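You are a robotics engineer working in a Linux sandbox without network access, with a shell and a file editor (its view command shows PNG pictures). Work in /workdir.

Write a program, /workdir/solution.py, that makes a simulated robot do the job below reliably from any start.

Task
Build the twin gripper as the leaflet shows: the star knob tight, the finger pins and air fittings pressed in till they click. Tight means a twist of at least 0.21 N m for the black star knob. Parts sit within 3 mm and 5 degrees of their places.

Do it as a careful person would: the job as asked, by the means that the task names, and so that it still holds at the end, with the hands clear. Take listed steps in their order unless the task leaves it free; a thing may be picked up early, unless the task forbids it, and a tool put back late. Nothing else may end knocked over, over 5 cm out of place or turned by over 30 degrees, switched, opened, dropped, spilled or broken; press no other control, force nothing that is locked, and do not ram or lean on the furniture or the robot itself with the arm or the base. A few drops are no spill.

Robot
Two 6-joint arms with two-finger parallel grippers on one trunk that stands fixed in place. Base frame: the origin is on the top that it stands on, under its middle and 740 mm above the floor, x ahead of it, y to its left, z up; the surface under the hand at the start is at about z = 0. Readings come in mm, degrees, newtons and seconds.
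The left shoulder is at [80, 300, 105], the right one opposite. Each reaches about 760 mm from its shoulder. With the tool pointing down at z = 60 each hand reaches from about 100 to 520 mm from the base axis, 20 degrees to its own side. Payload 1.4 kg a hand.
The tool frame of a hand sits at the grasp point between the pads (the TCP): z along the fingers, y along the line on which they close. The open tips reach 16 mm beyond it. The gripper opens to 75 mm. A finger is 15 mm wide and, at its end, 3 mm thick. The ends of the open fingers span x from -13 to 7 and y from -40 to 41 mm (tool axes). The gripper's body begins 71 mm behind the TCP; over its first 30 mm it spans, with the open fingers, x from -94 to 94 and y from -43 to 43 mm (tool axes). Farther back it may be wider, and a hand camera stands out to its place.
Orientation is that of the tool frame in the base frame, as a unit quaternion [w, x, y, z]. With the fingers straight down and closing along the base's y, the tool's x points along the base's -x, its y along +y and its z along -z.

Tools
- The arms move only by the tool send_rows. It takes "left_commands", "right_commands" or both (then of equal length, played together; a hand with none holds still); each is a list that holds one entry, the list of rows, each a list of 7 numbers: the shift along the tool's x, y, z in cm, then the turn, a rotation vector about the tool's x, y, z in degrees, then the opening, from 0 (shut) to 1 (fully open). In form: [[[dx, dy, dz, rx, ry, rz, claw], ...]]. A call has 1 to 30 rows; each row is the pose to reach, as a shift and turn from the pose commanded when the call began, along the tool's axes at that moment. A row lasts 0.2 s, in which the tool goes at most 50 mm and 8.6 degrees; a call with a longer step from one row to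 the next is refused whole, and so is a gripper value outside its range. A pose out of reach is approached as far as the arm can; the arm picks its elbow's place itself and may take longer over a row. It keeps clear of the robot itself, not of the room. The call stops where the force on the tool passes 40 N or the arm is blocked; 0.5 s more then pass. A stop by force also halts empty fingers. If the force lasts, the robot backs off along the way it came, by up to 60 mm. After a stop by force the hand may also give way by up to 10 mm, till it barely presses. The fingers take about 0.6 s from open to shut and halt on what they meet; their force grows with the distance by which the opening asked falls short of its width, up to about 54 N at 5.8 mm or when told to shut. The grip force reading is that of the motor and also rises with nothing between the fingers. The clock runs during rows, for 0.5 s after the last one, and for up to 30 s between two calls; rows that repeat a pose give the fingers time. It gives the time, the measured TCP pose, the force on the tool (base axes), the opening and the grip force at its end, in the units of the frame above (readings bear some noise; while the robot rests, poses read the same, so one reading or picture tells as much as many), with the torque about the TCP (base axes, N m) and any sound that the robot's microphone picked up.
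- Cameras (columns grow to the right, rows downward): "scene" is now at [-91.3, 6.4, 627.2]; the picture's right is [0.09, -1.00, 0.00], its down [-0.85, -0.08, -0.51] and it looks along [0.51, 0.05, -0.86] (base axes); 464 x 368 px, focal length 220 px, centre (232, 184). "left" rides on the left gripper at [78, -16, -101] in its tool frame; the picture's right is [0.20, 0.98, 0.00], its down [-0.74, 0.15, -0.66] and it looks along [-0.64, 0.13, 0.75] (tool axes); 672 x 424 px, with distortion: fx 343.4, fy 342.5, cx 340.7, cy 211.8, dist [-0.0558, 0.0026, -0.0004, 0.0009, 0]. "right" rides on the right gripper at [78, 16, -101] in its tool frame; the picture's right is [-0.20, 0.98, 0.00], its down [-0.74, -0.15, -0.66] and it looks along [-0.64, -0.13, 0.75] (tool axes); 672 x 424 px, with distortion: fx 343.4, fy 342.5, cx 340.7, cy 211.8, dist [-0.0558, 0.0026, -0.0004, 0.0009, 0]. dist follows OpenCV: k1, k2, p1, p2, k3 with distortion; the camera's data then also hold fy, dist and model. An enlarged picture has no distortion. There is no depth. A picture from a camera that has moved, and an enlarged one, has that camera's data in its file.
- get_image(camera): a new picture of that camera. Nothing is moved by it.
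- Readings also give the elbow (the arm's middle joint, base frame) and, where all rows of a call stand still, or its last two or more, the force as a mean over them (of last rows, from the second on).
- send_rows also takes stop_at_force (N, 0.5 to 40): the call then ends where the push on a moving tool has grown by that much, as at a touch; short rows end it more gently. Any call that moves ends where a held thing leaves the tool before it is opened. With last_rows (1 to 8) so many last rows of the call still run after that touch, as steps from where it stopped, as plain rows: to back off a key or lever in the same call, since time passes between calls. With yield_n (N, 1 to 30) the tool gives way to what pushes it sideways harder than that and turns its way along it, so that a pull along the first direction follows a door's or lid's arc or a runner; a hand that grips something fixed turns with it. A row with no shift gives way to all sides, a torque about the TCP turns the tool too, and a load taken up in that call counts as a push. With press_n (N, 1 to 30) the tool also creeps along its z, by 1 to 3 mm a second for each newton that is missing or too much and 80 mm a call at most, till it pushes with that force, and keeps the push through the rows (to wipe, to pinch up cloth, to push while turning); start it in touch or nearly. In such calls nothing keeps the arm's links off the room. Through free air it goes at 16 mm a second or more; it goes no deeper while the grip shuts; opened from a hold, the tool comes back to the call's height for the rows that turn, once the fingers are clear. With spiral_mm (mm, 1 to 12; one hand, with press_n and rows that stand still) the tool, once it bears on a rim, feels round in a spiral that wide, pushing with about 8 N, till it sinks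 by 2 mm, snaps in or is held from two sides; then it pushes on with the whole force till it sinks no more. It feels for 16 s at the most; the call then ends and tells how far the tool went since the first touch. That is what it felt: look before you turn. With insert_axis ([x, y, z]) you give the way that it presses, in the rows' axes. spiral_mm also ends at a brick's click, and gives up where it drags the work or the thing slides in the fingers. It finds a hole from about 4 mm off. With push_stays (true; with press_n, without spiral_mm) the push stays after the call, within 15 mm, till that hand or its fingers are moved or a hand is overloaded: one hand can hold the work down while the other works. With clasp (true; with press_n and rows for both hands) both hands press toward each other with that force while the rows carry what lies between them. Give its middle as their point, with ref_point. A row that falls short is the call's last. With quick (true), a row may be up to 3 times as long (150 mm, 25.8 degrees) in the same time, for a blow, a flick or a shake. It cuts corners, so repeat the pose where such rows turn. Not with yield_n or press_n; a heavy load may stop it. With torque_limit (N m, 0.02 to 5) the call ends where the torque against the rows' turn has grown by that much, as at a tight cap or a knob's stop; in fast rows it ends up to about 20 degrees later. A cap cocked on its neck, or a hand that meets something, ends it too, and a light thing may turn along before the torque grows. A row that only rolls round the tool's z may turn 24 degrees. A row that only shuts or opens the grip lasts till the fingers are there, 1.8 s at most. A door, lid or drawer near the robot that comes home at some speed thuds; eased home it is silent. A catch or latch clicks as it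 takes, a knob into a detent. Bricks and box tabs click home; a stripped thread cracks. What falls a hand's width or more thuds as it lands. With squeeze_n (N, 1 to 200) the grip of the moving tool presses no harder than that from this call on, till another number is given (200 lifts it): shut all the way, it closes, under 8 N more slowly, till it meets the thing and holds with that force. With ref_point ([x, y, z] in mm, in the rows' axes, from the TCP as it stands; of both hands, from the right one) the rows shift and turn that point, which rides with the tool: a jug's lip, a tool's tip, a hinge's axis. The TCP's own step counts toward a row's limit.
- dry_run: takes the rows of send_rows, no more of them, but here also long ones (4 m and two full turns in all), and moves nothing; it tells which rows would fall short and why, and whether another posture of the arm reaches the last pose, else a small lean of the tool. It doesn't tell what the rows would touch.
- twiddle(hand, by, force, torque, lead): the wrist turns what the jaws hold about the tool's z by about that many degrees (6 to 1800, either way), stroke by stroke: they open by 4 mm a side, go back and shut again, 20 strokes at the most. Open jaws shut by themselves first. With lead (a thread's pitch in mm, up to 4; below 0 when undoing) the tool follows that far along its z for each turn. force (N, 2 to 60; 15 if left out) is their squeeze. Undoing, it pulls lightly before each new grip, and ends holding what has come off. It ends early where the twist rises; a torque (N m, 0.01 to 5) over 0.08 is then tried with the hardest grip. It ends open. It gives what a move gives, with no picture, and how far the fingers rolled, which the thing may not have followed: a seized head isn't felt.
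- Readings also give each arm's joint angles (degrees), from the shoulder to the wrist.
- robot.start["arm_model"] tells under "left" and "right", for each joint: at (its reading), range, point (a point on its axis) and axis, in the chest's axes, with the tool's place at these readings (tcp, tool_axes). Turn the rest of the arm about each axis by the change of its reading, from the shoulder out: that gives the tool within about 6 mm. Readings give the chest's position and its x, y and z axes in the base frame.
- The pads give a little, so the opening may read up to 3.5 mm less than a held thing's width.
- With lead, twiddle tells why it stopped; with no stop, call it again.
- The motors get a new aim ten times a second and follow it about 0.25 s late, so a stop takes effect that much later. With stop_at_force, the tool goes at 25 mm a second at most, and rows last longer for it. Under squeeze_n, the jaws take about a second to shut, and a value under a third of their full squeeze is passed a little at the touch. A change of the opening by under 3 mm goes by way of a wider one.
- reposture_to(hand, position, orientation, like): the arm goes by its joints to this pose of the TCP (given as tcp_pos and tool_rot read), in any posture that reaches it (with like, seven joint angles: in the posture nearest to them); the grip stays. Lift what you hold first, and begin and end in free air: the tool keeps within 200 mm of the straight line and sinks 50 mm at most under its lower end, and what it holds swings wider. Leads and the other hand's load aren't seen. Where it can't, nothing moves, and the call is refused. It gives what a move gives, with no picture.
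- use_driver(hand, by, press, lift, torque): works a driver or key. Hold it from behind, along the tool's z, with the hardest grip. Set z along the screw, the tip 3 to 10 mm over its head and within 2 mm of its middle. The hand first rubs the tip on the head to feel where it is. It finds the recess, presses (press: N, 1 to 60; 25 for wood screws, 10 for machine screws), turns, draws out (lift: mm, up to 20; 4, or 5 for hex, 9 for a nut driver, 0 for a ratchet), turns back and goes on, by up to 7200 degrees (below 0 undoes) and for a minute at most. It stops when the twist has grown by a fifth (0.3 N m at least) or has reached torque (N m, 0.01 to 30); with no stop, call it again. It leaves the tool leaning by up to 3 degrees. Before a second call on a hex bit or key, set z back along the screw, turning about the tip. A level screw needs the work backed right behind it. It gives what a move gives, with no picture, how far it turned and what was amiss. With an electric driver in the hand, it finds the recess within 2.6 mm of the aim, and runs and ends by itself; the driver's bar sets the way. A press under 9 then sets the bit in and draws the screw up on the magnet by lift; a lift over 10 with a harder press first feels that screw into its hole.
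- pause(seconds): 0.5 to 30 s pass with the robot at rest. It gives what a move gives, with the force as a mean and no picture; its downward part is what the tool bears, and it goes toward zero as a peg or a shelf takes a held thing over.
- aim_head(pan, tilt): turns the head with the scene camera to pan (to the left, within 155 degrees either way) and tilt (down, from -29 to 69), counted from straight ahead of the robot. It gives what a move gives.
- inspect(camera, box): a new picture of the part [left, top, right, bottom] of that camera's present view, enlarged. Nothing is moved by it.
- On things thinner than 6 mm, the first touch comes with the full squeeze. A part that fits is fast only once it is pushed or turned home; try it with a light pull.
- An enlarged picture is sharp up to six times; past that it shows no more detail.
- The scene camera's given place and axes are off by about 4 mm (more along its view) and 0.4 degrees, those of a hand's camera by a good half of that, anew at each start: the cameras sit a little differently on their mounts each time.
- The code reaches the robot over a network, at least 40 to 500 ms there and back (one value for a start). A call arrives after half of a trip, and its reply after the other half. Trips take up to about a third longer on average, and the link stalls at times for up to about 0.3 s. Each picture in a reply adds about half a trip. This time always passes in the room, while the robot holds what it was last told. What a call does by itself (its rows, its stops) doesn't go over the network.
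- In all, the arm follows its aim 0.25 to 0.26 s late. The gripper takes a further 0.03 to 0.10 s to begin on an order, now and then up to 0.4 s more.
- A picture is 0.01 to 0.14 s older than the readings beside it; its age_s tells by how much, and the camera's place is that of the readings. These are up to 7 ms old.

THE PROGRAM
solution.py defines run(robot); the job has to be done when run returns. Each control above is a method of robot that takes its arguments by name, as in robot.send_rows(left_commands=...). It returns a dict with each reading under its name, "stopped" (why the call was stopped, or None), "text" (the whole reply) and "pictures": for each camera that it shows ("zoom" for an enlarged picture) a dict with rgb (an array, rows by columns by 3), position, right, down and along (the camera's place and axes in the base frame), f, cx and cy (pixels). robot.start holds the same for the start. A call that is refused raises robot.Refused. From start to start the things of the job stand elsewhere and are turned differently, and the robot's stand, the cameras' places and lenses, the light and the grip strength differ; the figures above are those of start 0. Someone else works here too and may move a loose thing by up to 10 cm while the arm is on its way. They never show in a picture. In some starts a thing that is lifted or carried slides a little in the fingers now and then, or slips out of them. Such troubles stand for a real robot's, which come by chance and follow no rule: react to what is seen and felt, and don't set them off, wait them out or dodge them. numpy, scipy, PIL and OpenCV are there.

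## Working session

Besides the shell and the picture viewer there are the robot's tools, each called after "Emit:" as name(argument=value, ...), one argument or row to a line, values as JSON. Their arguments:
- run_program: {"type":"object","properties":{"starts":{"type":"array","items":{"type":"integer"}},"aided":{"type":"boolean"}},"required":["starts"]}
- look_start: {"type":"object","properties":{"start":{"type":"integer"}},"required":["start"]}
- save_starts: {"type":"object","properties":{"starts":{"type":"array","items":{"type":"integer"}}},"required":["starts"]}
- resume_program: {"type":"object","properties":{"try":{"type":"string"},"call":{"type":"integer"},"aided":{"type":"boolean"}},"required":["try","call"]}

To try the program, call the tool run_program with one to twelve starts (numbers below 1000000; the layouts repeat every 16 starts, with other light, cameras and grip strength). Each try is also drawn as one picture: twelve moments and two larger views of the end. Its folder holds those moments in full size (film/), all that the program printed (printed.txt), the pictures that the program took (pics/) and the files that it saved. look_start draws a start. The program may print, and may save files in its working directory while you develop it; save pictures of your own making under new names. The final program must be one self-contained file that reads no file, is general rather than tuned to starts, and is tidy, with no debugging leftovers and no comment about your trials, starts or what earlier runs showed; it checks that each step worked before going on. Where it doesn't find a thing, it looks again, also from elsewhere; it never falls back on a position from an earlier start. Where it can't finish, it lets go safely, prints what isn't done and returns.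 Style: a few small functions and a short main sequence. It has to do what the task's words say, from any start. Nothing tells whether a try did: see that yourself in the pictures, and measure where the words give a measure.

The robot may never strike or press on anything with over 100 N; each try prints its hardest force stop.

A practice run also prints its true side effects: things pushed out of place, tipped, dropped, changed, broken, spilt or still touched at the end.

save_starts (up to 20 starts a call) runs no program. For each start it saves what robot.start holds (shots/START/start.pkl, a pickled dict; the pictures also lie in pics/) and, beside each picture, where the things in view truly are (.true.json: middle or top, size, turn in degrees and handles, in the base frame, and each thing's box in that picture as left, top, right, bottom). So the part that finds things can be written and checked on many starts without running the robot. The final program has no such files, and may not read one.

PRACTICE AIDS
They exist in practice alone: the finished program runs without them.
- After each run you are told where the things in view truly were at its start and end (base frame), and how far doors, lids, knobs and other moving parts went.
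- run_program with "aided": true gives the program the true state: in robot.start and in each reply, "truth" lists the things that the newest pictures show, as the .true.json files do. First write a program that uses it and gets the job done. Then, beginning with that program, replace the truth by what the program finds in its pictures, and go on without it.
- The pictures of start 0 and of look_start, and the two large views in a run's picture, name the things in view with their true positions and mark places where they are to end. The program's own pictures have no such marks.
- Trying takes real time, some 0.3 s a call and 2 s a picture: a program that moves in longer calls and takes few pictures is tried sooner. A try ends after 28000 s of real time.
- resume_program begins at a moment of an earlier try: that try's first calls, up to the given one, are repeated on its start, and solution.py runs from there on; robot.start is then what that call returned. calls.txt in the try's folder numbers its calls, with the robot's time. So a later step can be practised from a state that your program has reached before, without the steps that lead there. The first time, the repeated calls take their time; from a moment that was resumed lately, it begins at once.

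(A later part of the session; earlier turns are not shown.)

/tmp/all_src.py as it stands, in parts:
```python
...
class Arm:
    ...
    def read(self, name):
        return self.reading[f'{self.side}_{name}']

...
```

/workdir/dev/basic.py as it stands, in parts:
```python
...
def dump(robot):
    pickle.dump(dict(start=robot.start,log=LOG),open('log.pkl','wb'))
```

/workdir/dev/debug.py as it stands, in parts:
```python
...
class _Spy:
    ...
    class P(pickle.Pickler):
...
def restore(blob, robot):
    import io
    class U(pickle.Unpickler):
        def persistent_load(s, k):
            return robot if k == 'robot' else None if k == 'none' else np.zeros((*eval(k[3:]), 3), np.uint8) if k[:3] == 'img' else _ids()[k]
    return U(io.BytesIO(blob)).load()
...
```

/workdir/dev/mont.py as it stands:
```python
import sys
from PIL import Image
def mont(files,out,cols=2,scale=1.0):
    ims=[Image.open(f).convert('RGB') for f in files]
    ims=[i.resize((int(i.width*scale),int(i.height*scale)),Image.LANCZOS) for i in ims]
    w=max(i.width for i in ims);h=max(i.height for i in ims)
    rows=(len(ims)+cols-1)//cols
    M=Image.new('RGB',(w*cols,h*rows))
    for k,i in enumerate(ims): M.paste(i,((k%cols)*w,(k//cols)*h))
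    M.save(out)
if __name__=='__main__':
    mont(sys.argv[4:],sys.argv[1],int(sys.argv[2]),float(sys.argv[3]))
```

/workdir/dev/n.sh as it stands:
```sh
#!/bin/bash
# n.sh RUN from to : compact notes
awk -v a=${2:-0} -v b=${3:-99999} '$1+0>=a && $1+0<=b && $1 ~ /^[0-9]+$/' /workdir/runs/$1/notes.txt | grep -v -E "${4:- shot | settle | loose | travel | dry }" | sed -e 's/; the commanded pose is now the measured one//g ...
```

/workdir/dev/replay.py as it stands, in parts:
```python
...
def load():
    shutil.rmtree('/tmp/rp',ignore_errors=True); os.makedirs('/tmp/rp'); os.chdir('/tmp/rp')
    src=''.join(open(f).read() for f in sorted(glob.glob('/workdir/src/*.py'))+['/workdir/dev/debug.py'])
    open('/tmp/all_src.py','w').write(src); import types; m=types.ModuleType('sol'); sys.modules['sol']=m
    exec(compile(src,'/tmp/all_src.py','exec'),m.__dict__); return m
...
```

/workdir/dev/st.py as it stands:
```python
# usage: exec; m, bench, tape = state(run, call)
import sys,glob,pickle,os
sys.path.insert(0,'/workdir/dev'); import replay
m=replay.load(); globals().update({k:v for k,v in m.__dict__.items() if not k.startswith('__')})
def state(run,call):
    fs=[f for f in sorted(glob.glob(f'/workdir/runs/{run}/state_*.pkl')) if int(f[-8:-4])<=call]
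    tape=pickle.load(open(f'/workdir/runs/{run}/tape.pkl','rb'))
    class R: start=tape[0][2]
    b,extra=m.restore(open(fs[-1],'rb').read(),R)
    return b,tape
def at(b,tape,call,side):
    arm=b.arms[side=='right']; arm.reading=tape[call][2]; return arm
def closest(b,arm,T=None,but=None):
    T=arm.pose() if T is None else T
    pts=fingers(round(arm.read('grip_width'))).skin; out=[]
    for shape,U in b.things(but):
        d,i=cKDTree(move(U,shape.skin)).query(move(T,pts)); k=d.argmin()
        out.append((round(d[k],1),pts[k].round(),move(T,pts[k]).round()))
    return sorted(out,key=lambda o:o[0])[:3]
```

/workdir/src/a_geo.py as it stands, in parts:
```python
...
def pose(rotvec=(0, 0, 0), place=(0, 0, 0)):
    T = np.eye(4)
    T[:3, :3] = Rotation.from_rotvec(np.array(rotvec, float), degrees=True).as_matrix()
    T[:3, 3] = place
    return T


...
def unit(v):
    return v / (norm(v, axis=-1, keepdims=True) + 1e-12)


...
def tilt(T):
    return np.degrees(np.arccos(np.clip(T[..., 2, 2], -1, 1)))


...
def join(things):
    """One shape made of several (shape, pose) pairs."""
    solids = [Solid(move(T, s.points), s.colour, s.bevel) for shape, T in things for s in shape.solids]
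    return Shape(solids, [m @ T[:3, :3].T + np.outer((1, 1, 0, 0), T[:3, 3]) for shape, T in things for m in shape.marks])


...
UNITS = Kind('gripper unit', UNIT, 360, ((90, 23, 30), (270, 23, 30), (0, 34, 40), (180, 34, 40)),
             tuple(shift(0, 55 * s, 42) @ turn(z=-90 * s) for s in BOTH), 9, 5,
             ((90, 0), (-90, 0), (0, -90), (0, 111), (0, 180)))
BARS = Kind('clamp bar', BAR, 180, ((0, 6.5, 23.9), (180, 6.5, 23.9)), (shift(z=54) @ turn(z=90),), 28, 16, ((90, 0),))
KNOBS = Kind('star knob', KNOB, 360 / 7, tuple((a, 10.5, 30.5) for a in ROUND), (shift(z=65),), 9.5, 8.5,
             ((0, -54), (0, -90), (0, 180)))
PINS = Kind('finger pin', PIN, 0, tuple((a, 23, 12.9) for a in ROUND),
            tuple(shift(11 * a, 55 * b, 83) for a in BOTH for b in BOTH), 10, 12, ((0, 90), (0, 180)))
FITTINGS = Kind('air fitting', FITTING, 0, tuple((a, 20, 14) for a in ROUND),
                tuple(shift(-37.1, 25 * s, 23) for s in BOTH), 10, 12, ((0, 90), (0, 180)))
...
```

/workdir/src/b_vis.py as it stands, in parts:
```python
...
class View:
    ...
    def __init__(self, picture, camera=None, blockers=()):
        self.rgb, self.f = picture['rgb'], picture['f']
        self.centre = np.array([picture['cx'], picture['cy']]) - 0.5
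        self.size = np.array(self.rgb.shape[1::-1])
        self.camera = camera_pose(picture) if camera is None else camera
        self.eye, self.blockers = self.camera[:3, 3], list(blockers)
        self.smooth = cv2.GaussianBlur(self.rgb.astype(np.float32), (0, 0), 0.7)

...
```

```bash
cd /workdir; for r in 46 49 51; do echo == $r; grep -E "TAP|push|PLAN|TROUBLE|snap|spots|seated|pull" runs/028_start$r/notes.txt | sed -e 's/  */ /g' | cut -c1-150; done
```

```text
== 46
 48 PLAN gripper unit 0 right ('right', 10, 270) 1.06 [108.9 147.73 25.48]
 80 TAP gripper unit 0 [-0.62 -0.12 0.02 0.16 -0.78 -1.98]
 83 seated [ 1.38 0.16 -0.44 -0.55 1.11 0.7 ]
 86 seated [-1.58 -0.14 0.01 -0.41 -0.7 -2.43]
 88 PLAN gripper unit 1 left ('left', 10, 90) 0.51 [310.15 100.29 25.09]
 125 TAP gripper unit 0 [ 0.25 -0.04 -0.07 -0.26 0.6 0.1 ]
 128 seated [-0.21 -0.18 -0.06 -0.22 -0.86 0.51]
 131 seated [-0.43 0.19 0.12 -0.57 0.9 -0.56]
 133 PLAN clamp bar 0 left ('left', 20, 0) 0.91 [375.22 196.98 4.57]
 159 TAP clamp bar 0 [-0.03 0.87 -0.08 -0.94 -0.87 27.17]
 168 TAP clamp bar 1 [-0.47 -0.21 0.3 -1.93 -0.29 27.46]
 185 TAP clamp bar 2 [-0.25 0.42 -0.06 0.15 -1.74 20.29]
 210 TAP clamp bar 3 [-0.44 0.43 -0.05 0.14 1.33 1.22]
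 213 seated [-0.59 4.29 -1.35 4.89 -0.19 0.11]
 227 TAP clamp bar 4 [-0.5 1.27 0.11 -4.06 -1.28 31.93]
 258 TAP clamp bar 5 [ 0.06 0.48 0.11 0.35 -0.73 0.92]
 261 seated [ 0.16 -0.39 -0.19 1.89 0.48 0.91]
 264 seated [-0.22 0.39 -0.28 -1.14 -0.14 0.92]
 267 PLAN star knob 0 right ('right', 0, 0) 0.09 [124.16 -32.42 10.35]
 293 TAP star knob 0 [-0.33 0.64 0.2 -1.26 -0.33 6.79]
 295 pull 10.88 [-1.8, -0.6, -7.4]
 402 PLAN finger pin 2 right ('right', 70, 0) 2.45 [372.15 -47.56 5.3 ]
 405 TROUBLE the finger pin is not where it was
 416 PLAN finger pin 2 right ('right', -30, 0) 3.06 [ 161.68 -329.56 18.14]
 438 TAP finger pin 0 [ 0.74 -0.1 -0.01 0.65 1.14 8.49]
 439 > send_rows {} ['heard: snap'] F [0.8, -2.1, 4.2] w 11.50 t 910.50
 439 push True [0.8, -2.1, 4.2] [ 1.5 0.51 -0.3 3.2 2.5 2.51]
 445 PLAN finger pin 3 left ('left', 20, 0) 2.79 [ 213.81 -127.13 18.35]
 481 TAP finger pin 0 [ 0.14 -0.43 -0.15 -0.5 0.49 6.23]
 482 > send_rows {} ['heard: snap'] F [-1.8, 1.3, -1.8] w 11.80 t 985.60
 482 push True [-1.8, 1.3, -1.8] [-0.4 -0.14 0.04 -0.1 2.06 -0.25]
 487 PLAN finger pin 0 right ('right', 10, 0) 0.27 [371.28 -50.09 17.72]
 517 TAP finger pin 0 [ 0.91 -0.07 0.08 -0.6 0.17 6.9 ]
 518 > send_rows {} ['heard: snap'] F [0.6, -0.3, 0.7] w 11.50 t 1055.10
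 518 push True [0.6, -0.3, 0.7] [ 0.34 0.19 -0.19 2.06 0.86 0.55]
 522 PLAN finger pin 1 right ('right', 10, 0) 0.26 [ 446.24 -332.86 17.93]
 549 TAP finger pin 0 [0.31 0.01 0.2 0.21 0.15 5.94]
 550 > send_rows {} ['heard: snap'] F [-0.2, -0.5, -1.1] w 11.80 t 1112.80
 550 push True [-0.2, -0.5, -1.1] [ 1.14 0.1 0.15 1.04 -0.67 0.32]
 555 PLAN air fitting 0 right ('right', 0, 0) 0.19 [ 405.52 -250.08 15.03]
 570 TROUBLE the air fitting was not seen in the fingers
 683 spots ['3.3 165,-15 t0', '3.7 165,-105 t0', '2.8 210,-15 t0', '3.4 165,-15 t0', '2.9 210,-15 t0', '4.0 120,-105 t0', '3.9 120,-105 t0', '2.6 210,
 708 PLAN air fitting 0 left ('left', -10, 0) 0.84 [285.08 -5.78 14.59]
 739 TAP air fitting 0 [ 0.28 0.52 0.11 -1.04 -0.62 9.75]
 740 > send_rows {} ['heard: snap'] F [0.1, -4.6, 1.6] w 12.40 t 1341.20
 740 push True [0.1, -4.6, 1.6] [ 0.3 -0.44 -0.48 0.8 -0.01 0.5 ]
 745 PLAN air fitting 1 left ('left', 0, 0) 0.12 [206.59 31.21 14.82]
 775 TAP air fitting 0 [-0.03 -0.1 -0.15 0.07 0.67 7.93]
 776 > send_rows {} ['heard: snap'] F [-1.2, 4.2, -1.9] w 12.40 t 1417.60
 776 push True [-1.2, 4.2, -1.9] [-0.03 0.89 0.09 -1.52 0.85 -0.47]
== 49
 61 PLAN gripper unit 0 left ('left', -10, 270) 0.56 [267.6 345.13 25.19]
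 64 TROUBLE the gripper unit is not where it was
 68 PLAN gripper unit 0 left ('left', 10, 270) 0.80 [329.16 212.29 24.98]
 94 TAP gripper unit 0 [-0.24 0.13 0.11 0.14 -0.1 -0.83]
 97 seated [1.12 0.18 0. 0.14 0.74 0.25]
 100 seated [ 0.2 0.13 -0.03 -0.11 0.6 -0.32]
 102 PLAN gripper unit 1 left ('left', 0, 90) 0.63 [303.99 283.04 24.98]
 130 TAP gripper unit 0 [ 0.35 0.07 0.06 -0.44 0.14 -0.5 ]
 133 seated [ 0.03 -0.13 -0.14 0.05 -0.02 -0.58]
 136 seated [-0.13 -0.67 -0.06 -0.27 -0.6 -0.36]
 138 PLAN clamp bar 0 left ('left', 10, 0) 0.59 [338.2 529.91 5.13]
 161 TAP clamp bar 0 [-0.01 -0.38 0.01 0.1 0.27 27.71]
 172 TAP clamp bar 1 [-0.08 0.03 0.22 0.22 0.95 27.32]
 184 TAP clamp bar 2 [ 0.32 -0.07 -0.04 0.51 -0.28 27.35]
 194 TAP clamp bar 3 [-0.1 -0.03 -0.21 0.6 1.19 27.87]
 219 TAP clamp bar 4 [ 0.63 -0.5 0.32 -1.25 0.73 -0.67]
 222 seated [ 1.1 0.34 0.52 -3. 0.5 0.21]
 233 TAP clamp bar 5 [ 0.59 -0.65 -0.27 1.67 -0.12 26.81]
 259 TAP clamp bar 6 [ 0.15 -0.3 0.08 -0.92 1.18 -0.59]
 262 seated [1.36 2.74 0.89 2.71 0.81 0.02]
 265 seated [ 2.19 0.61 0.13 -0.63 0.65 1.08]
 267 PLAN star knob 0 left ('left', 0, 0) 4.67 [239.47 287.19 11.96]
 293 TAP star knob 0 [-0.5 0.43 0.11 -0.27 -0.87 6.85]
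 296 pull 10.23 [-1.2, 2.3, -6.7]
 397 PLAN finger pin 2 left ('left', -10, 0) 4.01 [213.68 88.61 18.28]
 426 TAP finger pin 0 [-0.17 -0.09 -0.08 -0.06 0.55 10.67]
 427 push False [-2.0, -0.4, 8.0] [ 0.53 -1.54 0.09 1.25 -1.16 9.12]
 439 TAP finger pin 1 [-0.03 -0.42 -0.22 -0.01 0.95 10.16]
 440 > send_rows {} ['heard: snap'] F [0.3, 0.5, 2.0] w 11.40 t 864.10
 440 push True [0.3, 0.5, 2.0] [ 0.43 -0.41 0.06 0.49 0.81 0.85]
 447 PLAN finger pin 3 left ('left', 10, 0) 0.89 [244.59 -46.91 18.23]
 473 TAP finger pin 0 [-0.1 -0.39 -0.07 -0.78 0.75 6.07]
 474 > send_rows {} ['heard: snap'] F [0.0, 1.2, 3.3] w 11.70 t 922.40
 474 push True [0.0, 1.2, 3.3] [-0.1 -0.19 -0.08 1.13 -0.29 0.73]
 479 PLAN finger pin 0 left ('left', 10, 0) 0.30 [348.75 -23.94 18.25]
 503 TAP finger pin 0 [-0.64 -0.31 0.23 0.01 0.2 6.19]
 504 > send_rows {} ['heard: snap'] F [-1.0, 0.8, -0.1] w 11.70 t 974.10
 504 push True [-1.0, 0.8, -0.1] [-0.41 0.45 0.39 0.83 -0.81 0.12]
 508 PLAN finger pin 1 left ('left', 10, 0) 0.45 [321.85 111.63 17.76]
 537 TAP finger pin 0 [-0.31 0.01 0.04 0.51 0.41 5.43]
 538 > send_rows {} ['heard: snap'] F [0.0, -0.3, 1.9] w 11.40 t 1031.20
 538 push True [0.0, -0.3, 1.9] [ 0.2 -0.02 0.04 0.25 -1.06 0.9 ]
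 543 PLAN air fitting 0 right ('right', -10, 0) 0.99 [324.75 8.4 14.63]
 578 TAP air fitting 0 [-0.08 0.63 -0.23 0.03 1.26 1.7 ]
 579 > send_rows {} ['heard: snap'] F [-0.3, 3.7, 2.9] w 12.50 t 1108.00
 579 push True [-0.3, 3.7, 2.9] [0.06 0.37 0.32 1.52 0.46 1.17]
 584 PLAN air fitting 1 right ('right', 30, 0) 1.58 [225.42 43.77 15.15]
 609 TAP air fitting 0 [0.25 0.04 0.28 1.54 0.32 6.85]
 610 > send_rows {} ['heard: snap'] F [0.4, 4.2, 1.3] w 12.50 t 1171.00
 610 push True [0.4, 4.2, 1.3] [ 0.4 0. 0.6 0.1 -1. 1.03]
== 51
 47 PLAN gripper unit 0 left ('left', 10, 180) 1.67 [262.65 227.6 25.28]
 70 TAP gripper unit 0 [-0.13 -0.03 -0.08 -0.21 0.04 9.15]
 82 TAP gripper unit 1 [-0.27 0.19 -0.26 -0.22 0.19 9.65]
 96 TAP gripper unit 2 [ 0.09 -0.21 0.24 2.06 -1.45 1.03]
 99 seated [-0.11 0.42 0.45 2.11 -1.71 1.29]
 110 TAP gripper unit 3 [-0.38 0.36 -0.15 0.13 0.78 10.06]
 121 TAP gripper unit 4 [-0.32 0.14 -0.15 -1.56 -0.38 9.49]
 138 TAP gripper unit 5 [-0.05 0.63 0.02 0.56 -1.48 9.63]
 150 TAP gripper unit 6 [-0.21 0.46 -0.04 -0.11 1.19 9.55]
 161 TAP gripper unit 7 [-0.07 0.32 0.09 -0.79 -1.8 9.63]
 175 TAP gripper unit 8 [-0.31 0.27 0.44 2.52 -1.68 1.27]
 178 seated [-0.69 0.56 0.35 1.25 0.21 1.14]
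 181 seated [ 0.46 -1.67 -0.07 1. -0.07 -0.66]
 183 PLAN gripper unit 1 right ('right', 10, 90) 0.60 [422.59 -24.57 24.92]
 193 TROUBLE the right arm was stopped in row 9 (right hand): the held thing left the tool; the commanded pose is now the measured one
 211 PLAN gripper unit 1 left ('left', 20, 0) 1.35 [439.08 -24.19 24.86]
 237 TAP gripper unit 0 [ 0.58 -0.62 -0.01 -0.09 0.33 8.65]
 254 TAP gripper unit 1 [ 0.15 -0.21 0.13 -1.05 1.02 -1. ]
 257 seated [ 0.1 -0.03 0.31 -0.76 0.78 -0.99]
 260 seated [-0.08 0.22 0.37 -0.08 -0.04 -1.35]
 262 PLAN clamp bar 0 left ('left', 10, 0) 0.40 [403.43 204.48 4.97]
 286 TAP clamp bar 0 [ 0.5 -0.01 0.14 0.48 0.66 27.87]
 297 TAP clamp bar 1 [ 0.24 -0.44 -0.18 0.37 0.89 28.1 ]
 312 TAP clamp bar 2 [ 0.31 -0.47 -0.11 0.12 -0.36 27.75]
 323 TAP clamp bar 3 [ 0.4 -0.29 -0.13 1.24 1.21 28.26]
 348 TAP clamp bar 4 [ 0.43 -0.21 0.05 -1.24 0.22 0.94]
 351 seated [ 0.98 0.34 -0.1 -1.94 0.41 1.02]
 354 seated [ 1.55 0.88 0.05 -0.63 -0.14 1.25]
 356 PLAN star knob 0 left ('left', 0, 0) 0.09 [162.08 51.9 9.99]
 381 TAP star knob 0 [ 0.34 0.54 0.02 -1.67 0.18 6.99]
 384 pull 10.85 [-3.5, 5.5, -4.3]
 494 PLAN finger pin 2 right ('right', -20, 0) 6.81 [259.5 -62.63 18.66]
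 525 TAP finger pin 0 [ 0.28 -0.62 -0.04 1.46 -0.22 9.74]
 526 > send_rows {} ['heard: snap'] F [1.9, 0.4, 4.4] w 11.50 t 1055.50
 526 push True [1.9, 0.4, 4.4] [ 1.6 -1.41 -0.38 -1.36 -0.13 2.05]
 532 PLAN finger pin 3 right ('right', -20, 0) 1.41 [ 189.78 -271.79 18.14]
 561 TAP finger pin 0 [-0.01 0.54 -0.17 -0.07 -0.05 9.21]
 562 push False [0.8, 0.5, 2.1] [ 1.09 1.69 0.14 -1.5 -2.81 11.53]
 576 TAP finger pin 1 [ 0.29 0.77 0.13 -1.88 0.06 9.49]
 577 push False [0.8, 1.2, 1.5] [ 1.24 1.92 0.37 -2.49 -2.45 11.12]
 592 TAP finger pin 2 [ 0.76 0.39 0.01 -1.13 -0.66 9.14]
 593 > send_rows {} ['heard: snap'] F [0.2, -1.2, -0.9] w 11.50 t 1173.30
 593 push True [0.2, -1.2, -0.9] [ 1.25 0.85 -0.08 1.62 -0.2 2.46]
 598 PLAN finger pin 0 right ('right', -10, 0) 1.13 [334.07 -24.71 17.99]
 621 TAP finger pin 0 [-0.01 0.47 0.04 0.8 0.52 9.76]
 622 push False [-0.8, 1.9, 4.7] [-0.47 1.21 0.18 1.83 -0.93 9.88]
 635 TAP finger pin 1 [-0.29 0.18 -0. -0.67 1.47 7.65]
 636 > send_rows {} ['heard: snap'] F [-1.4, 0.3, 0.8] w 11.80 t 1256.20
 636 push True [-1.4, 0.3, 0.8] [-0.1 0.15 -0.14 -0. 1.03 1.21]
 641 PLAN finger pin 1 left ('left', 10, 0) 0.55 [215.37 88.45 18.04]
 669 TAP finger pin 0 [-0.07 0.6 -0.17 -0.15 0.8 5.82]
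 670 > send_rows {} ['heard: snap'] F [0.3, -0.3, 0.5] w 11.80 t 1323.10
 670 push True [0.3, -0.3, 0.5] [-0.01 0.29 0.08 1.28 -2.07 0.53]
 675 PLAN air fitting 0 left ('left', -10, 0) 0.43 [147.61 109.86 15.4 ]
 699 TAP air fitting 0 [ 0.14 -0.36 -0.14 0.61 0.43 9.75]
 700 push False [-1.6, 0.0, 6.6] [ 0.11 -0.39 -0.49 1.01 -0.1 9.76]
 721 > send_rows {} ['heard: snap'] F [0.7, -0.1, 3.1] w 12.40 t 1413.90
 722 TAP air fitting 1 [ 0.39 0.05 0.18 -0.24 1.88 -0.16]
 727 PLAN air fitting 1 right ('right', -10, 0) 0.36 [ 258.41 -256.33 14.95]
 757 > send_rows {} ['heard: snap'] F [-0.6, -0.4, 3.1] w 12.40 t 1485.20
 758 TAP air fitting 0 [-0.02 0.38 -0.14 -1.22 0.48 -0.27]
```

```bash
cd /workdir; for r in runs/02[348]_start*; do echo -n "$(basename $r) "; grep leaflets $r/notes.txt | head -1 | sed -e 's/np.float32//g; s/array//g; s/[][(),]//g; s/  */ /g; s/\. / /g' | cut -c14-; done; ls runs/028_start47/pics | head -20
```

```text
023_start32 0.27 358 351 20 0.31 355 789 -3 0.35 457 -56 -2 0.32 452 -632 -2 0.38 453 -54 -0.
023_start40 0.34 401 70 4 0.3 310 742 1 0.3 400 -685 3 0.3 401 -687 2 0.38 400 69 2.
024_start33 0.36 405 108 -2 0.3 300 885 -3 0.32 398 -533 -4 0.32 398 -533 -4 0.38 404 108 -4.
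024_start34 0.24 378 380 12 0.3 359 802 1 0.31 458 -631 2 0.31 458 -631 2 0.37 469 -26 2.
024_start35 0.36 474 85 3 0.32 353 747 3 0.31 453 -681 2 0.32 454 -683 1 0.39 478 86 5.
024_start36 0.27 429 310 -4 0.31 357 694 -2 0.35 482 -111 -1 0.3 459 -735 -1 0.36 482 -110 -1.
024_start37 0.36 475 141 7 0.32 360 802 5 0.33 458 -633 6 0.33 458 -633 6 0.37 475 140 8.
024_start38 0.25 433 448 -9 0.29 348 789 -1 0.3 454 -625 -3 0.3 454 -625 -3 0.36 473 42 -2.
024_start39 0.31 359 590 -5 0.31 359 590 -5 0.36 431 -104 -5 0.28 448 -838 -3 0.38 432 -102 -5.
024_start41 0.34 490 36 -3 0.31 352 741 0 0.33 452 -680 -1 0.33 453 -681 -1 0.38 486 35 2.
024_start42 0.35 491 56 -0 0.3 344 834 -3 0.31 446 -574 -4 0.31 446 -574 -4 0.37 487 60 -2.
024_start43 0.35 472 236 7 0.29 362 907 6 0.32 463 -531 7 0.32 463 -531 7 0.35 475 232 6.
024_start44 0.35 469 134 -5 0.29 350 841 1 0.31 450 -575 -4 0.31 450 -575 -4 0.37 469 133 -0.
024_start45 0.28 521 38 -13 0.32 361 693 1 0.19 506 -81 -1 0.32 460 -741 -1 0.39 495 26 1.
028_start46 0.31 352 596 -5 0.31 352 596 -5 0.36 492 -92 -3 0.28 458 -825 -3 0.38 494 -92 -3.
028_start47 0.29 391 328 16 0.32 353 740 0 0.36 466 -80 2 0.32 447 -681 0 0.37 466 -83 3.
028_start49 0.36 412 113 -3 0.29 309 893 -2 0.32 405 -533 -4 0.32 405 -533 -4 0.38 412 111 -4.
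028_start51 0.36 476 89 -0 0.31 352 746 1 0.32 458 -677 -2 0.32 458 -677 -2 0.38 480 90 2.
000_left.json
000_left.png
000_right.json
000_right.png
000_scene.json
000_scene.png
008_scene.json
008_scene.png
010_scene.json
010_scene.png
012_scene.json
012_scene.png
014_scene.json
014_scene.png
015_zoom.json
015_zoom.png
016_zoom.json
016_zoom.png
017_zoom.json
017_zoom.png
```

```bash
cd /workdir; dev/n.sh 028_start46 133 266 " settle | loose | travel | dry | approach " | cut -c1-120
```

```text
 133 PLAN clamp bar 0 left ('left', 20, 0) 0.91 [375.22 196.98 4.57]
 136 shot 29 glance
 140 sight clamp bar 0.81 0.88 [ 0.82 -0.31 0.25 2.25 -0.71 0.89]
 140 shot 30 sight
 143 gripped 23.20 55.30 [177.31 0.01 -30.62 1.56 -0.43 17.15]
 146 load 0.86 [-0.24 0.59 0. 0.77 0.26 -0.1 ]
 146 shot 31 load
 147 seat 0.76 [ 0.46 0.14 0.04 -1.07 0.62 0.38]
 147 shot 32 seat
 149 load 0.79 [-0.18 -0.08 0.04 -0.01 0.01 -0.04]
 149 shot 33 load
 150 seat 0.81 [ 0.47 0.29 -0.07 -0.97 -0.48 0.29]
 150 shot 34 seat
 159 TAP clamp bar 0 [-0.03 0.87 -0.08 -0.94 -0.87 27.17]
 161 load 0.83 [ 0.06 0.02 -0.01 0.02 0.01 0.01]
 161 shot 35 load
 162 seat 0.78 [ 0.35 0.13 0.22 -0.36 -0.99 0.56]
 162 shot 36 seat
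 168 TAP clamp bar 1 [-0.47 -0.21 0.3 -1.93 -0.29 27.46]
 172 load 0.78 [-0.08 -0.05 0.06 0.01 -0.02 -0.02]
 172 shot 37 load
 173 seat 0.78 [ 0.38 0.12 0.16 -0.09 -1.38 0.39]
 173 shot 38 seat
 185 TAP clamp bar 2 [-0.25 0.42 -0.06 0.15 -1.74 20.29]
 187 load 0.82 [ 0.12 0.04 -0.04 -0. 0.01 0.02]
 187 shot 39 load
 188 seat 0.79 [ 0.35 0.07 0.13 -0.26 -0.55 0.38]
 188 shot 40 seat
 210 TAP clamp bar 3 [-0.44 0.43 -0.05 0.14 1.33 1.22]
 212 load 0.81 [ 0.53 -3.79 1.51 4.28 0.26 -0.96]
 212 shot 41 load
 213 seat 0.75 [ 0.57 -0.06 -0.1 -0.66 -0.66 0.28]
 213 shot 42 seat
 213 seated [-0.59 4.29 -1.35 4.89 -0.19 0.11]
 215 load 0.57 [-0.37 -1.67 -0.96 -5.17 -0.39 -1.62]
 215 shot 43 load
 216 seat 0.80 [ 0.5 0.19 -0.12 -1.05 0.38 -0.04]
 216 shot 44 seat
 227 TAP clamp bar 4 [-0.5 1.27 0.11 -4.06 -1.28 31.93]
 232 load 0.78 [-0.21 5.04 -0.45 1.04 0.21 2.36]
 232 shot 45 load
 233 seat 0.81 [ 0.43 -0.23 0.15 1.48 -0.97 -0.22]
 233 shot 46 seat
 258 TAP clamp bar 5 [ 0.06 0.48 0.11 0.35 -0.73 0.92]
 260 load 0.95 [ 0.06 0.72 0.07 0.7 -0.04 -0.51]
 260 shot 47 load
 261 seat 0.69 [ 0.25 0.01 0.21 0.45 -1.55 0.32]
 261 shot 48 seat
 261 seated [ 0.16 -0.39 -0.19 1.89 0.48 0.91]
 264 sight clamp bar 0.79 0.90 [-0.22 0.39 -0.28 -1.14 -0.14 0.92]
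 264 shot 49 sight
 264 seated [-0.22 0.39 -0.28 -1.14 -0.14 0.92]
```

```bash
cd /workdir/runs/028_start46; python3 ../../dev/mont.py /tmp/m.png 2 1.0 v033_load.jpg v034_seat.jpg v041_load.jpg v043_load.jpg; cd ../028_start47; python3 ../../dev/mont.py /tmp/m2.png 2 1.5 pics/008_scene.png pics/010_scene.png pics/012_scene.png pics/014_scene.png
```

```text
(no output)
```

View /tmp/m.png

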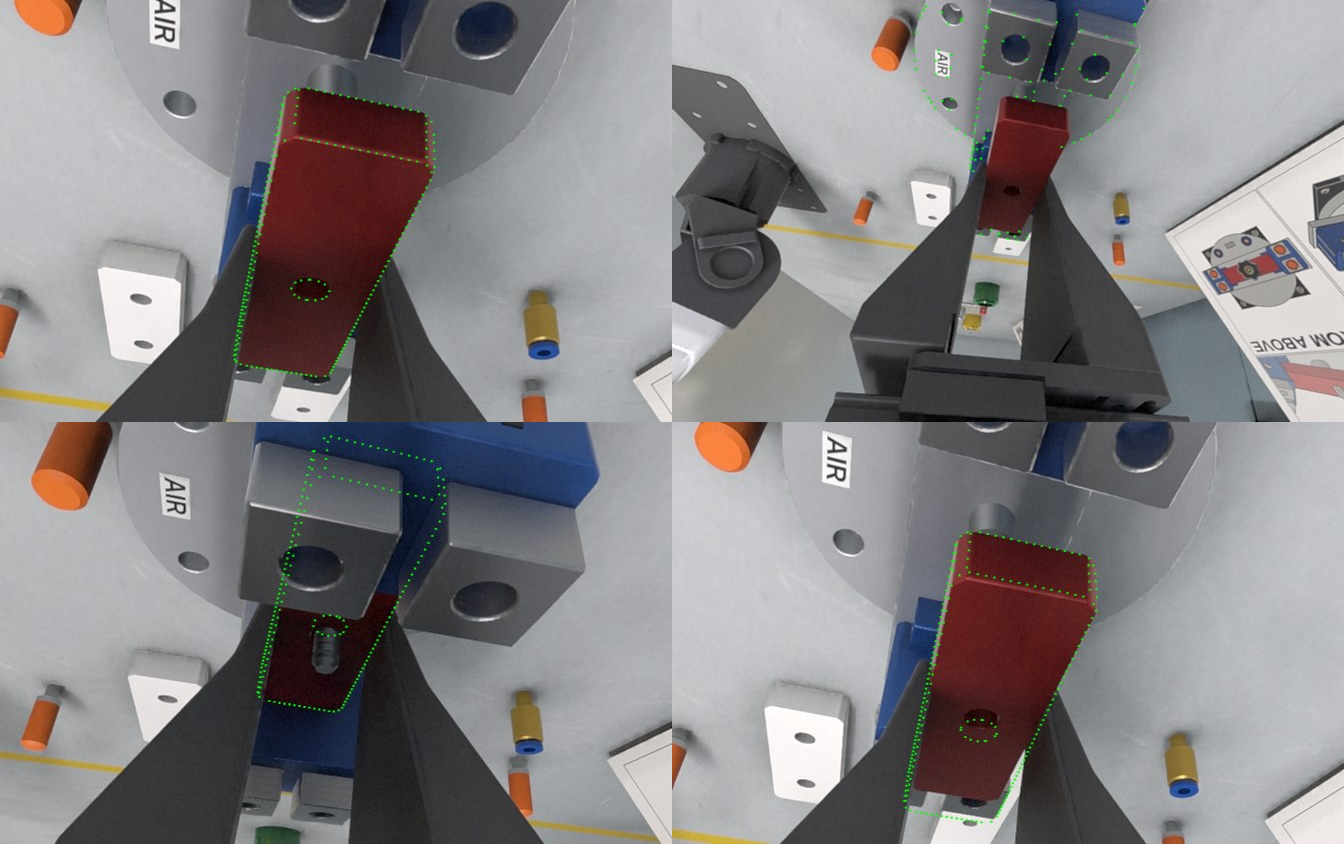

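View /tmp/m2.png

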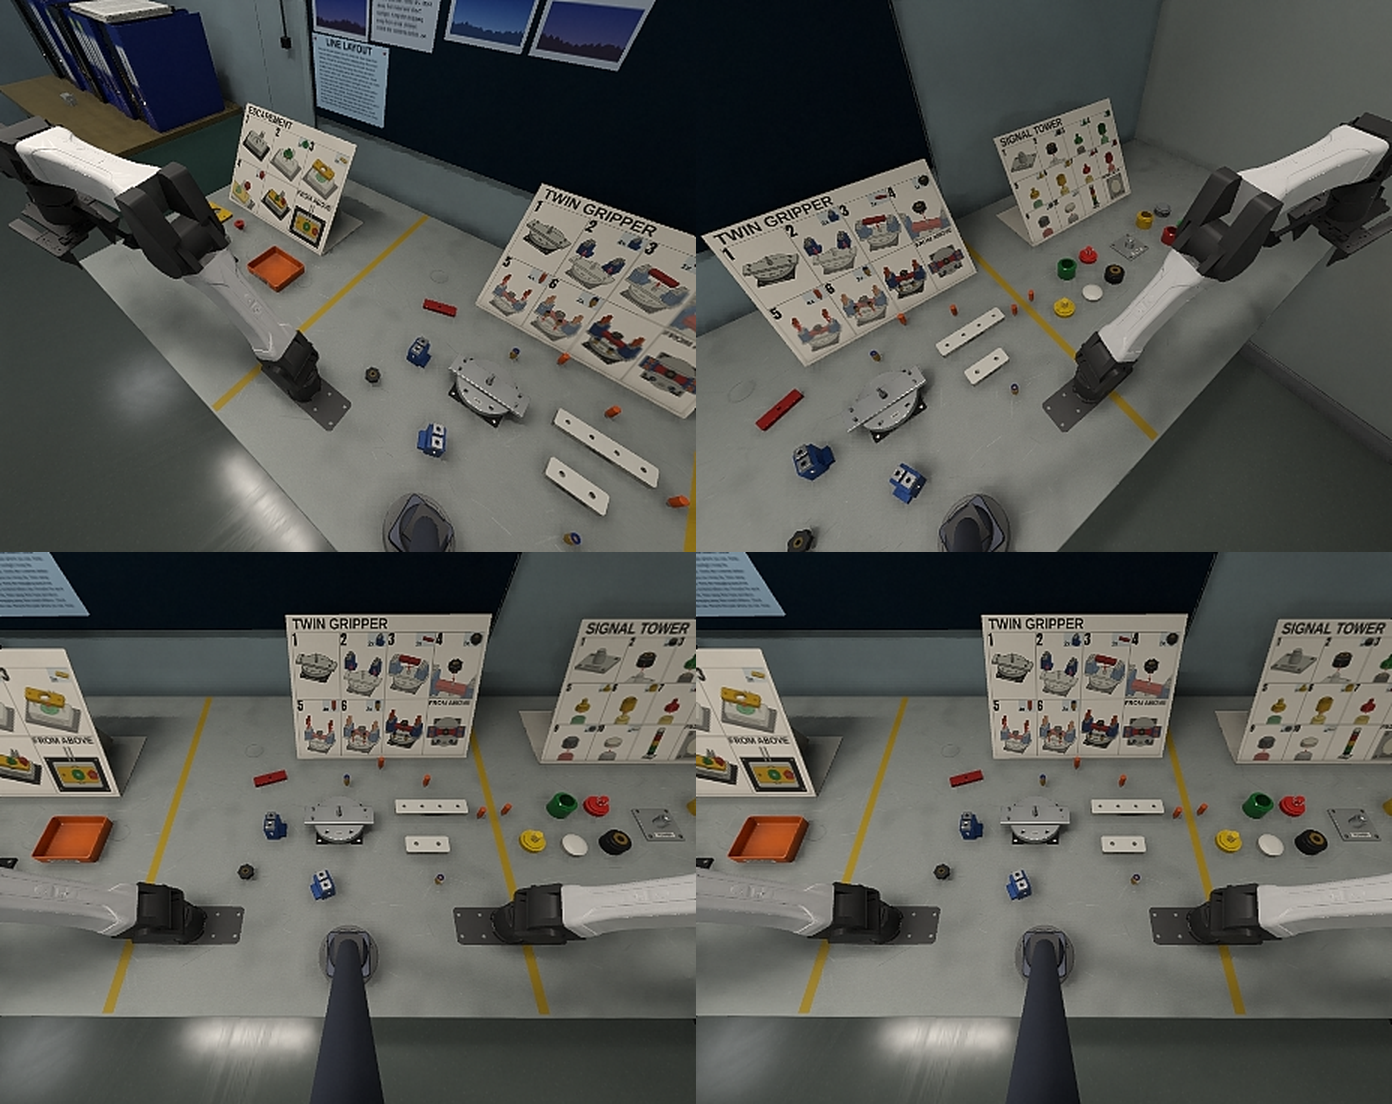

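```bash
cd /workdir; cat > dev/taps.py <<'E'
import sys,re
exec(open('/workdir/dev/st.py').read())
np.set_printoptions(precision=1,suppress=True,linewidth=200)
rows=[]
for run in sorted(sum([glob.glob('/workdir/runs/'+p) for p in sys.argv[1:]],[])):
    L=open(run+'/notes.txt').read().split('\n')
    tape=pickle.load(open(run+'/tape.pkl','rb'))
    class R: start=tape[0][2]
    seq=[]
    for i,l in enumerate(L):
        if ' TAP ' in l:
            call=int(l.split()[0]); b,ex=m.restore(open(f'{run}/state_{call:04d}.pkl','rb').read(),R)
            arm=b.arms[ex['side']=='right']; kind=arm.load.kind
            T=arm.pose(); P=T@arm.grip; d=P[:3,3]-ex['seen'][:3,3]
            cam=unit((P[:3,3]-(T@arm.mount)[:3,3])*(1,1,0)); y=T[:3,1]*(1,1,0); y=unit(y); x=np.cross(y,(0,0,1)); x*=np.sign(x@cam)
            nxt=' '.join(L[i+1:i+4]); h=d[2]
            ok = (h<kind.entered and kind in (UNITS,KNOBS)) or (kind is BARS and h<16) or (kind in (PINS,FITTINGS) and (h<7.6 or 'push True' in nxt))
            cnt=int(l.split()[4])
            rows.append((kind.name[-4:],os.path.basename(run)[-2:],ex['side'][0],cnt,ok,d@x,d@np.cross((0,0,1),x)*arm.sign,h,180-tilt(T), np.degrees(np.arctan2(*(P[:3,:3].T@x)[1::-1]))))
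pickle.dump(rows,open('/tmp/taps.pkl','wb'))
for k in ('unit',' bar','knob',' pin','ting'):
    r=[x for x in rows if x[0]==k]
    ok=np.array([x[5:7] for x in r if x[4]]); first=[x[4] for x in r if x[3]==0]
    print(k,'first-try',sum(first),len(first),'taps',len(r),'mean',ok.mean(0),'sd',ok.std(0))
    if k in ('unit',' bar'): print('   '+'; '.join('%s%s a%.0f l%.0f: %.1f,%.1f'%(x[1],x[2],x[9],x[8],x[5],x[6]) for x in r if x[4]))
E
python3 dev/taps.py '023_*' '024_*' '028_*'
```

```text
unit first-try 30 35 taps 47 mean [-0.2  0.1] sd [0.9 0.6]
   32r a-90 l20: -0.4,0.0; 40l a180 l12: -1.2,0.2; 40r a90 l18: -0.2,0.0; 33l a-90 l0: 0.9,-0.1; 33l a90 l1: -0.1,-0.1; 34l a90 l32: -1.9,-1.3; 34l a90 l10: -0.0,-0.3; 35l a-180 l12: -0.6,0.8; 35r a90 l8: -0.1,-0.4; 36r a-90 l1: -0.4,-0.4; 36l a90 l0: -0.0,-0.1; 37l a180 l1: -0.1,0.2; 37l a90 l0: -0.1,0.1; 38r a-90 l9: 1.7,1.4; 38l a90 l0: 0.1,-0.1; 39l a180 l30: 0.4,-0.6; 39l a90 l10: 0.4,0.2; 41l a179 l12: 1.0,0.9; 41l a90 l10: 0.0,-0.6; 42l a-90 l1: 0.6,0.8; 42l a-0 l0: -0.8,0.7; 43l a180 l1: -1.4,0.3; 43l a0 l0: -0.4,0.3; 44l a-90 l5: 0.5,0.2; 44l a-0 l1: 0.0,-0.6; 45r a-90 l20: -0.7,-0.6; 45l a-90 l21: -0.4,-0.5; 46r a-90 l8: 0.7,-0.1; 46l a90 l10: 0.6,0.3; 47l a90 l11: 0.2,-0.6; 47l a90 l10: 0.3,-0.1; 49l a-90 l10: 0.1,0.1; 49l a90 l0: 0.1,0.4; 51l a-180 l12: -2.1,1.5; 51l a180 l12: -2.5,1.7; 51l a-0 l20: -1.1,1.0
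 bar first-try 8 14 taps 40 mean [0.1 0.5] sd [0.9 0.7]
   40l a180 l10: 0.1,1.0; 33l a-0 l1: 0.5,0.2; 34l a-180 l10: -0.2,0.9; 34l a180 l10: -0.1,0.0; 35l a-1 l11: 0.5,0.4; 36r a-180 l2: 0.7,-1.0; 38l a0 l10: 0.7,1.0; 39r a0 l1: 0.8,1.1; 39r a-0 l2: 2.6,0.6; 41l a-0 l11: 0.4,1.1; 42l a0 l1: -0.7,0.5; 44r a-0 l21: -1.4,-0.0; 45l a180 l10: 0.1,0.6; 45l a180 l10: 1.1,-0.2; 45l a180 l15: 0.5,1.0; 46l a180 l21: -0.1,-1.3; 46l a-180 l20: -0.3,0.7; 49l a0 l10: -1.2,0.7; 49l a0 l10: -0.9,1.2; 51l a0 l10: -1.2,0.2
knob first-try 13 14 taps 15 mean [-0.4 -0.6] sd [0.5 0.8]
 pin first-try 43 55 taps 67 mean [-0.2 -0.1] sd [0.7 0.6]
ting first-try 16 22 taps 27 mean [-0.7  0.1] sd [0.8 0.7]
```

```bash
cd /workdir; dev/n.sh 028_start46 555 712 " loose | dry | approach | settle " | cut -c1-170
```

```text
 555 PLAN air fitting 0 right ('right', 0, 0) 0.19 [ 405.52 -250.08 15.03]
 556 travel right [ 405.54 -250.07 75. ] 1 0.00
 558 shot 91 glance
 561 sight air fitting 0.95 0.81 [ 0. -0.53 5.35 0.54 -1.43 1.62]
 561 shot 92 sight
 566 gripped 12.40 56.20 [ 23.49 -178.05 -0.3 0.71 0.3 32.21]
 567 travel right [ 245.73 -151.73 80.22] 4 0.00
 570 load 0.29 [-0.73 6.81 0.05 -2.54 -0.92 2.28]
 570 shot 93 load
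 570 load 0.28 [-0.42 6.28 0.01 -3.87 -1.18 3.87]
 570 shot 94 load
 570 TROUBLE the air fitting was not seen in the fingers
 572 load 0.68 [-0.4 -0.05 0.16 -0.49 -0.44 -0.26]
 572 shot 95 load
 683 spots ['3.3 165,-15 t0', '3.7 165,-105 t0', '2.8 210,-15 t0', '3.4 165,-15 t0', '2.9 210,-15 t0', '4.0 120,-105 t0', '3.9 120,-105 t0', '2.6 210,30 t0', '4.4 120,-10
 683 travel right [209.89 30.04 81.95] 3 -1.47
 685 shot 96 glance
 687 load 0.81 [ 0.18 0.15 0.09 -0.09 -0. 0.08]
 687 shot 97 load
 705 travel right [ 248.5 -431.62 190. ] 3 0.00
 708 PLAN air fitting 0 left ('left', -10, 0) 0.84 [285.08 -5.78 14.59]
 709 travel left [286.77 -4.82 75. ] 1 0.00
 711 shot 98 glance
```

```bash
cd /workdir/runs/028_start46; python3 ../../dev/mont.py /tmp/m.png 2 1.0 v092_sight.jpg v093_load.jpg v094_load.jpg v095_load.jpg
```

```text
(no output)
```

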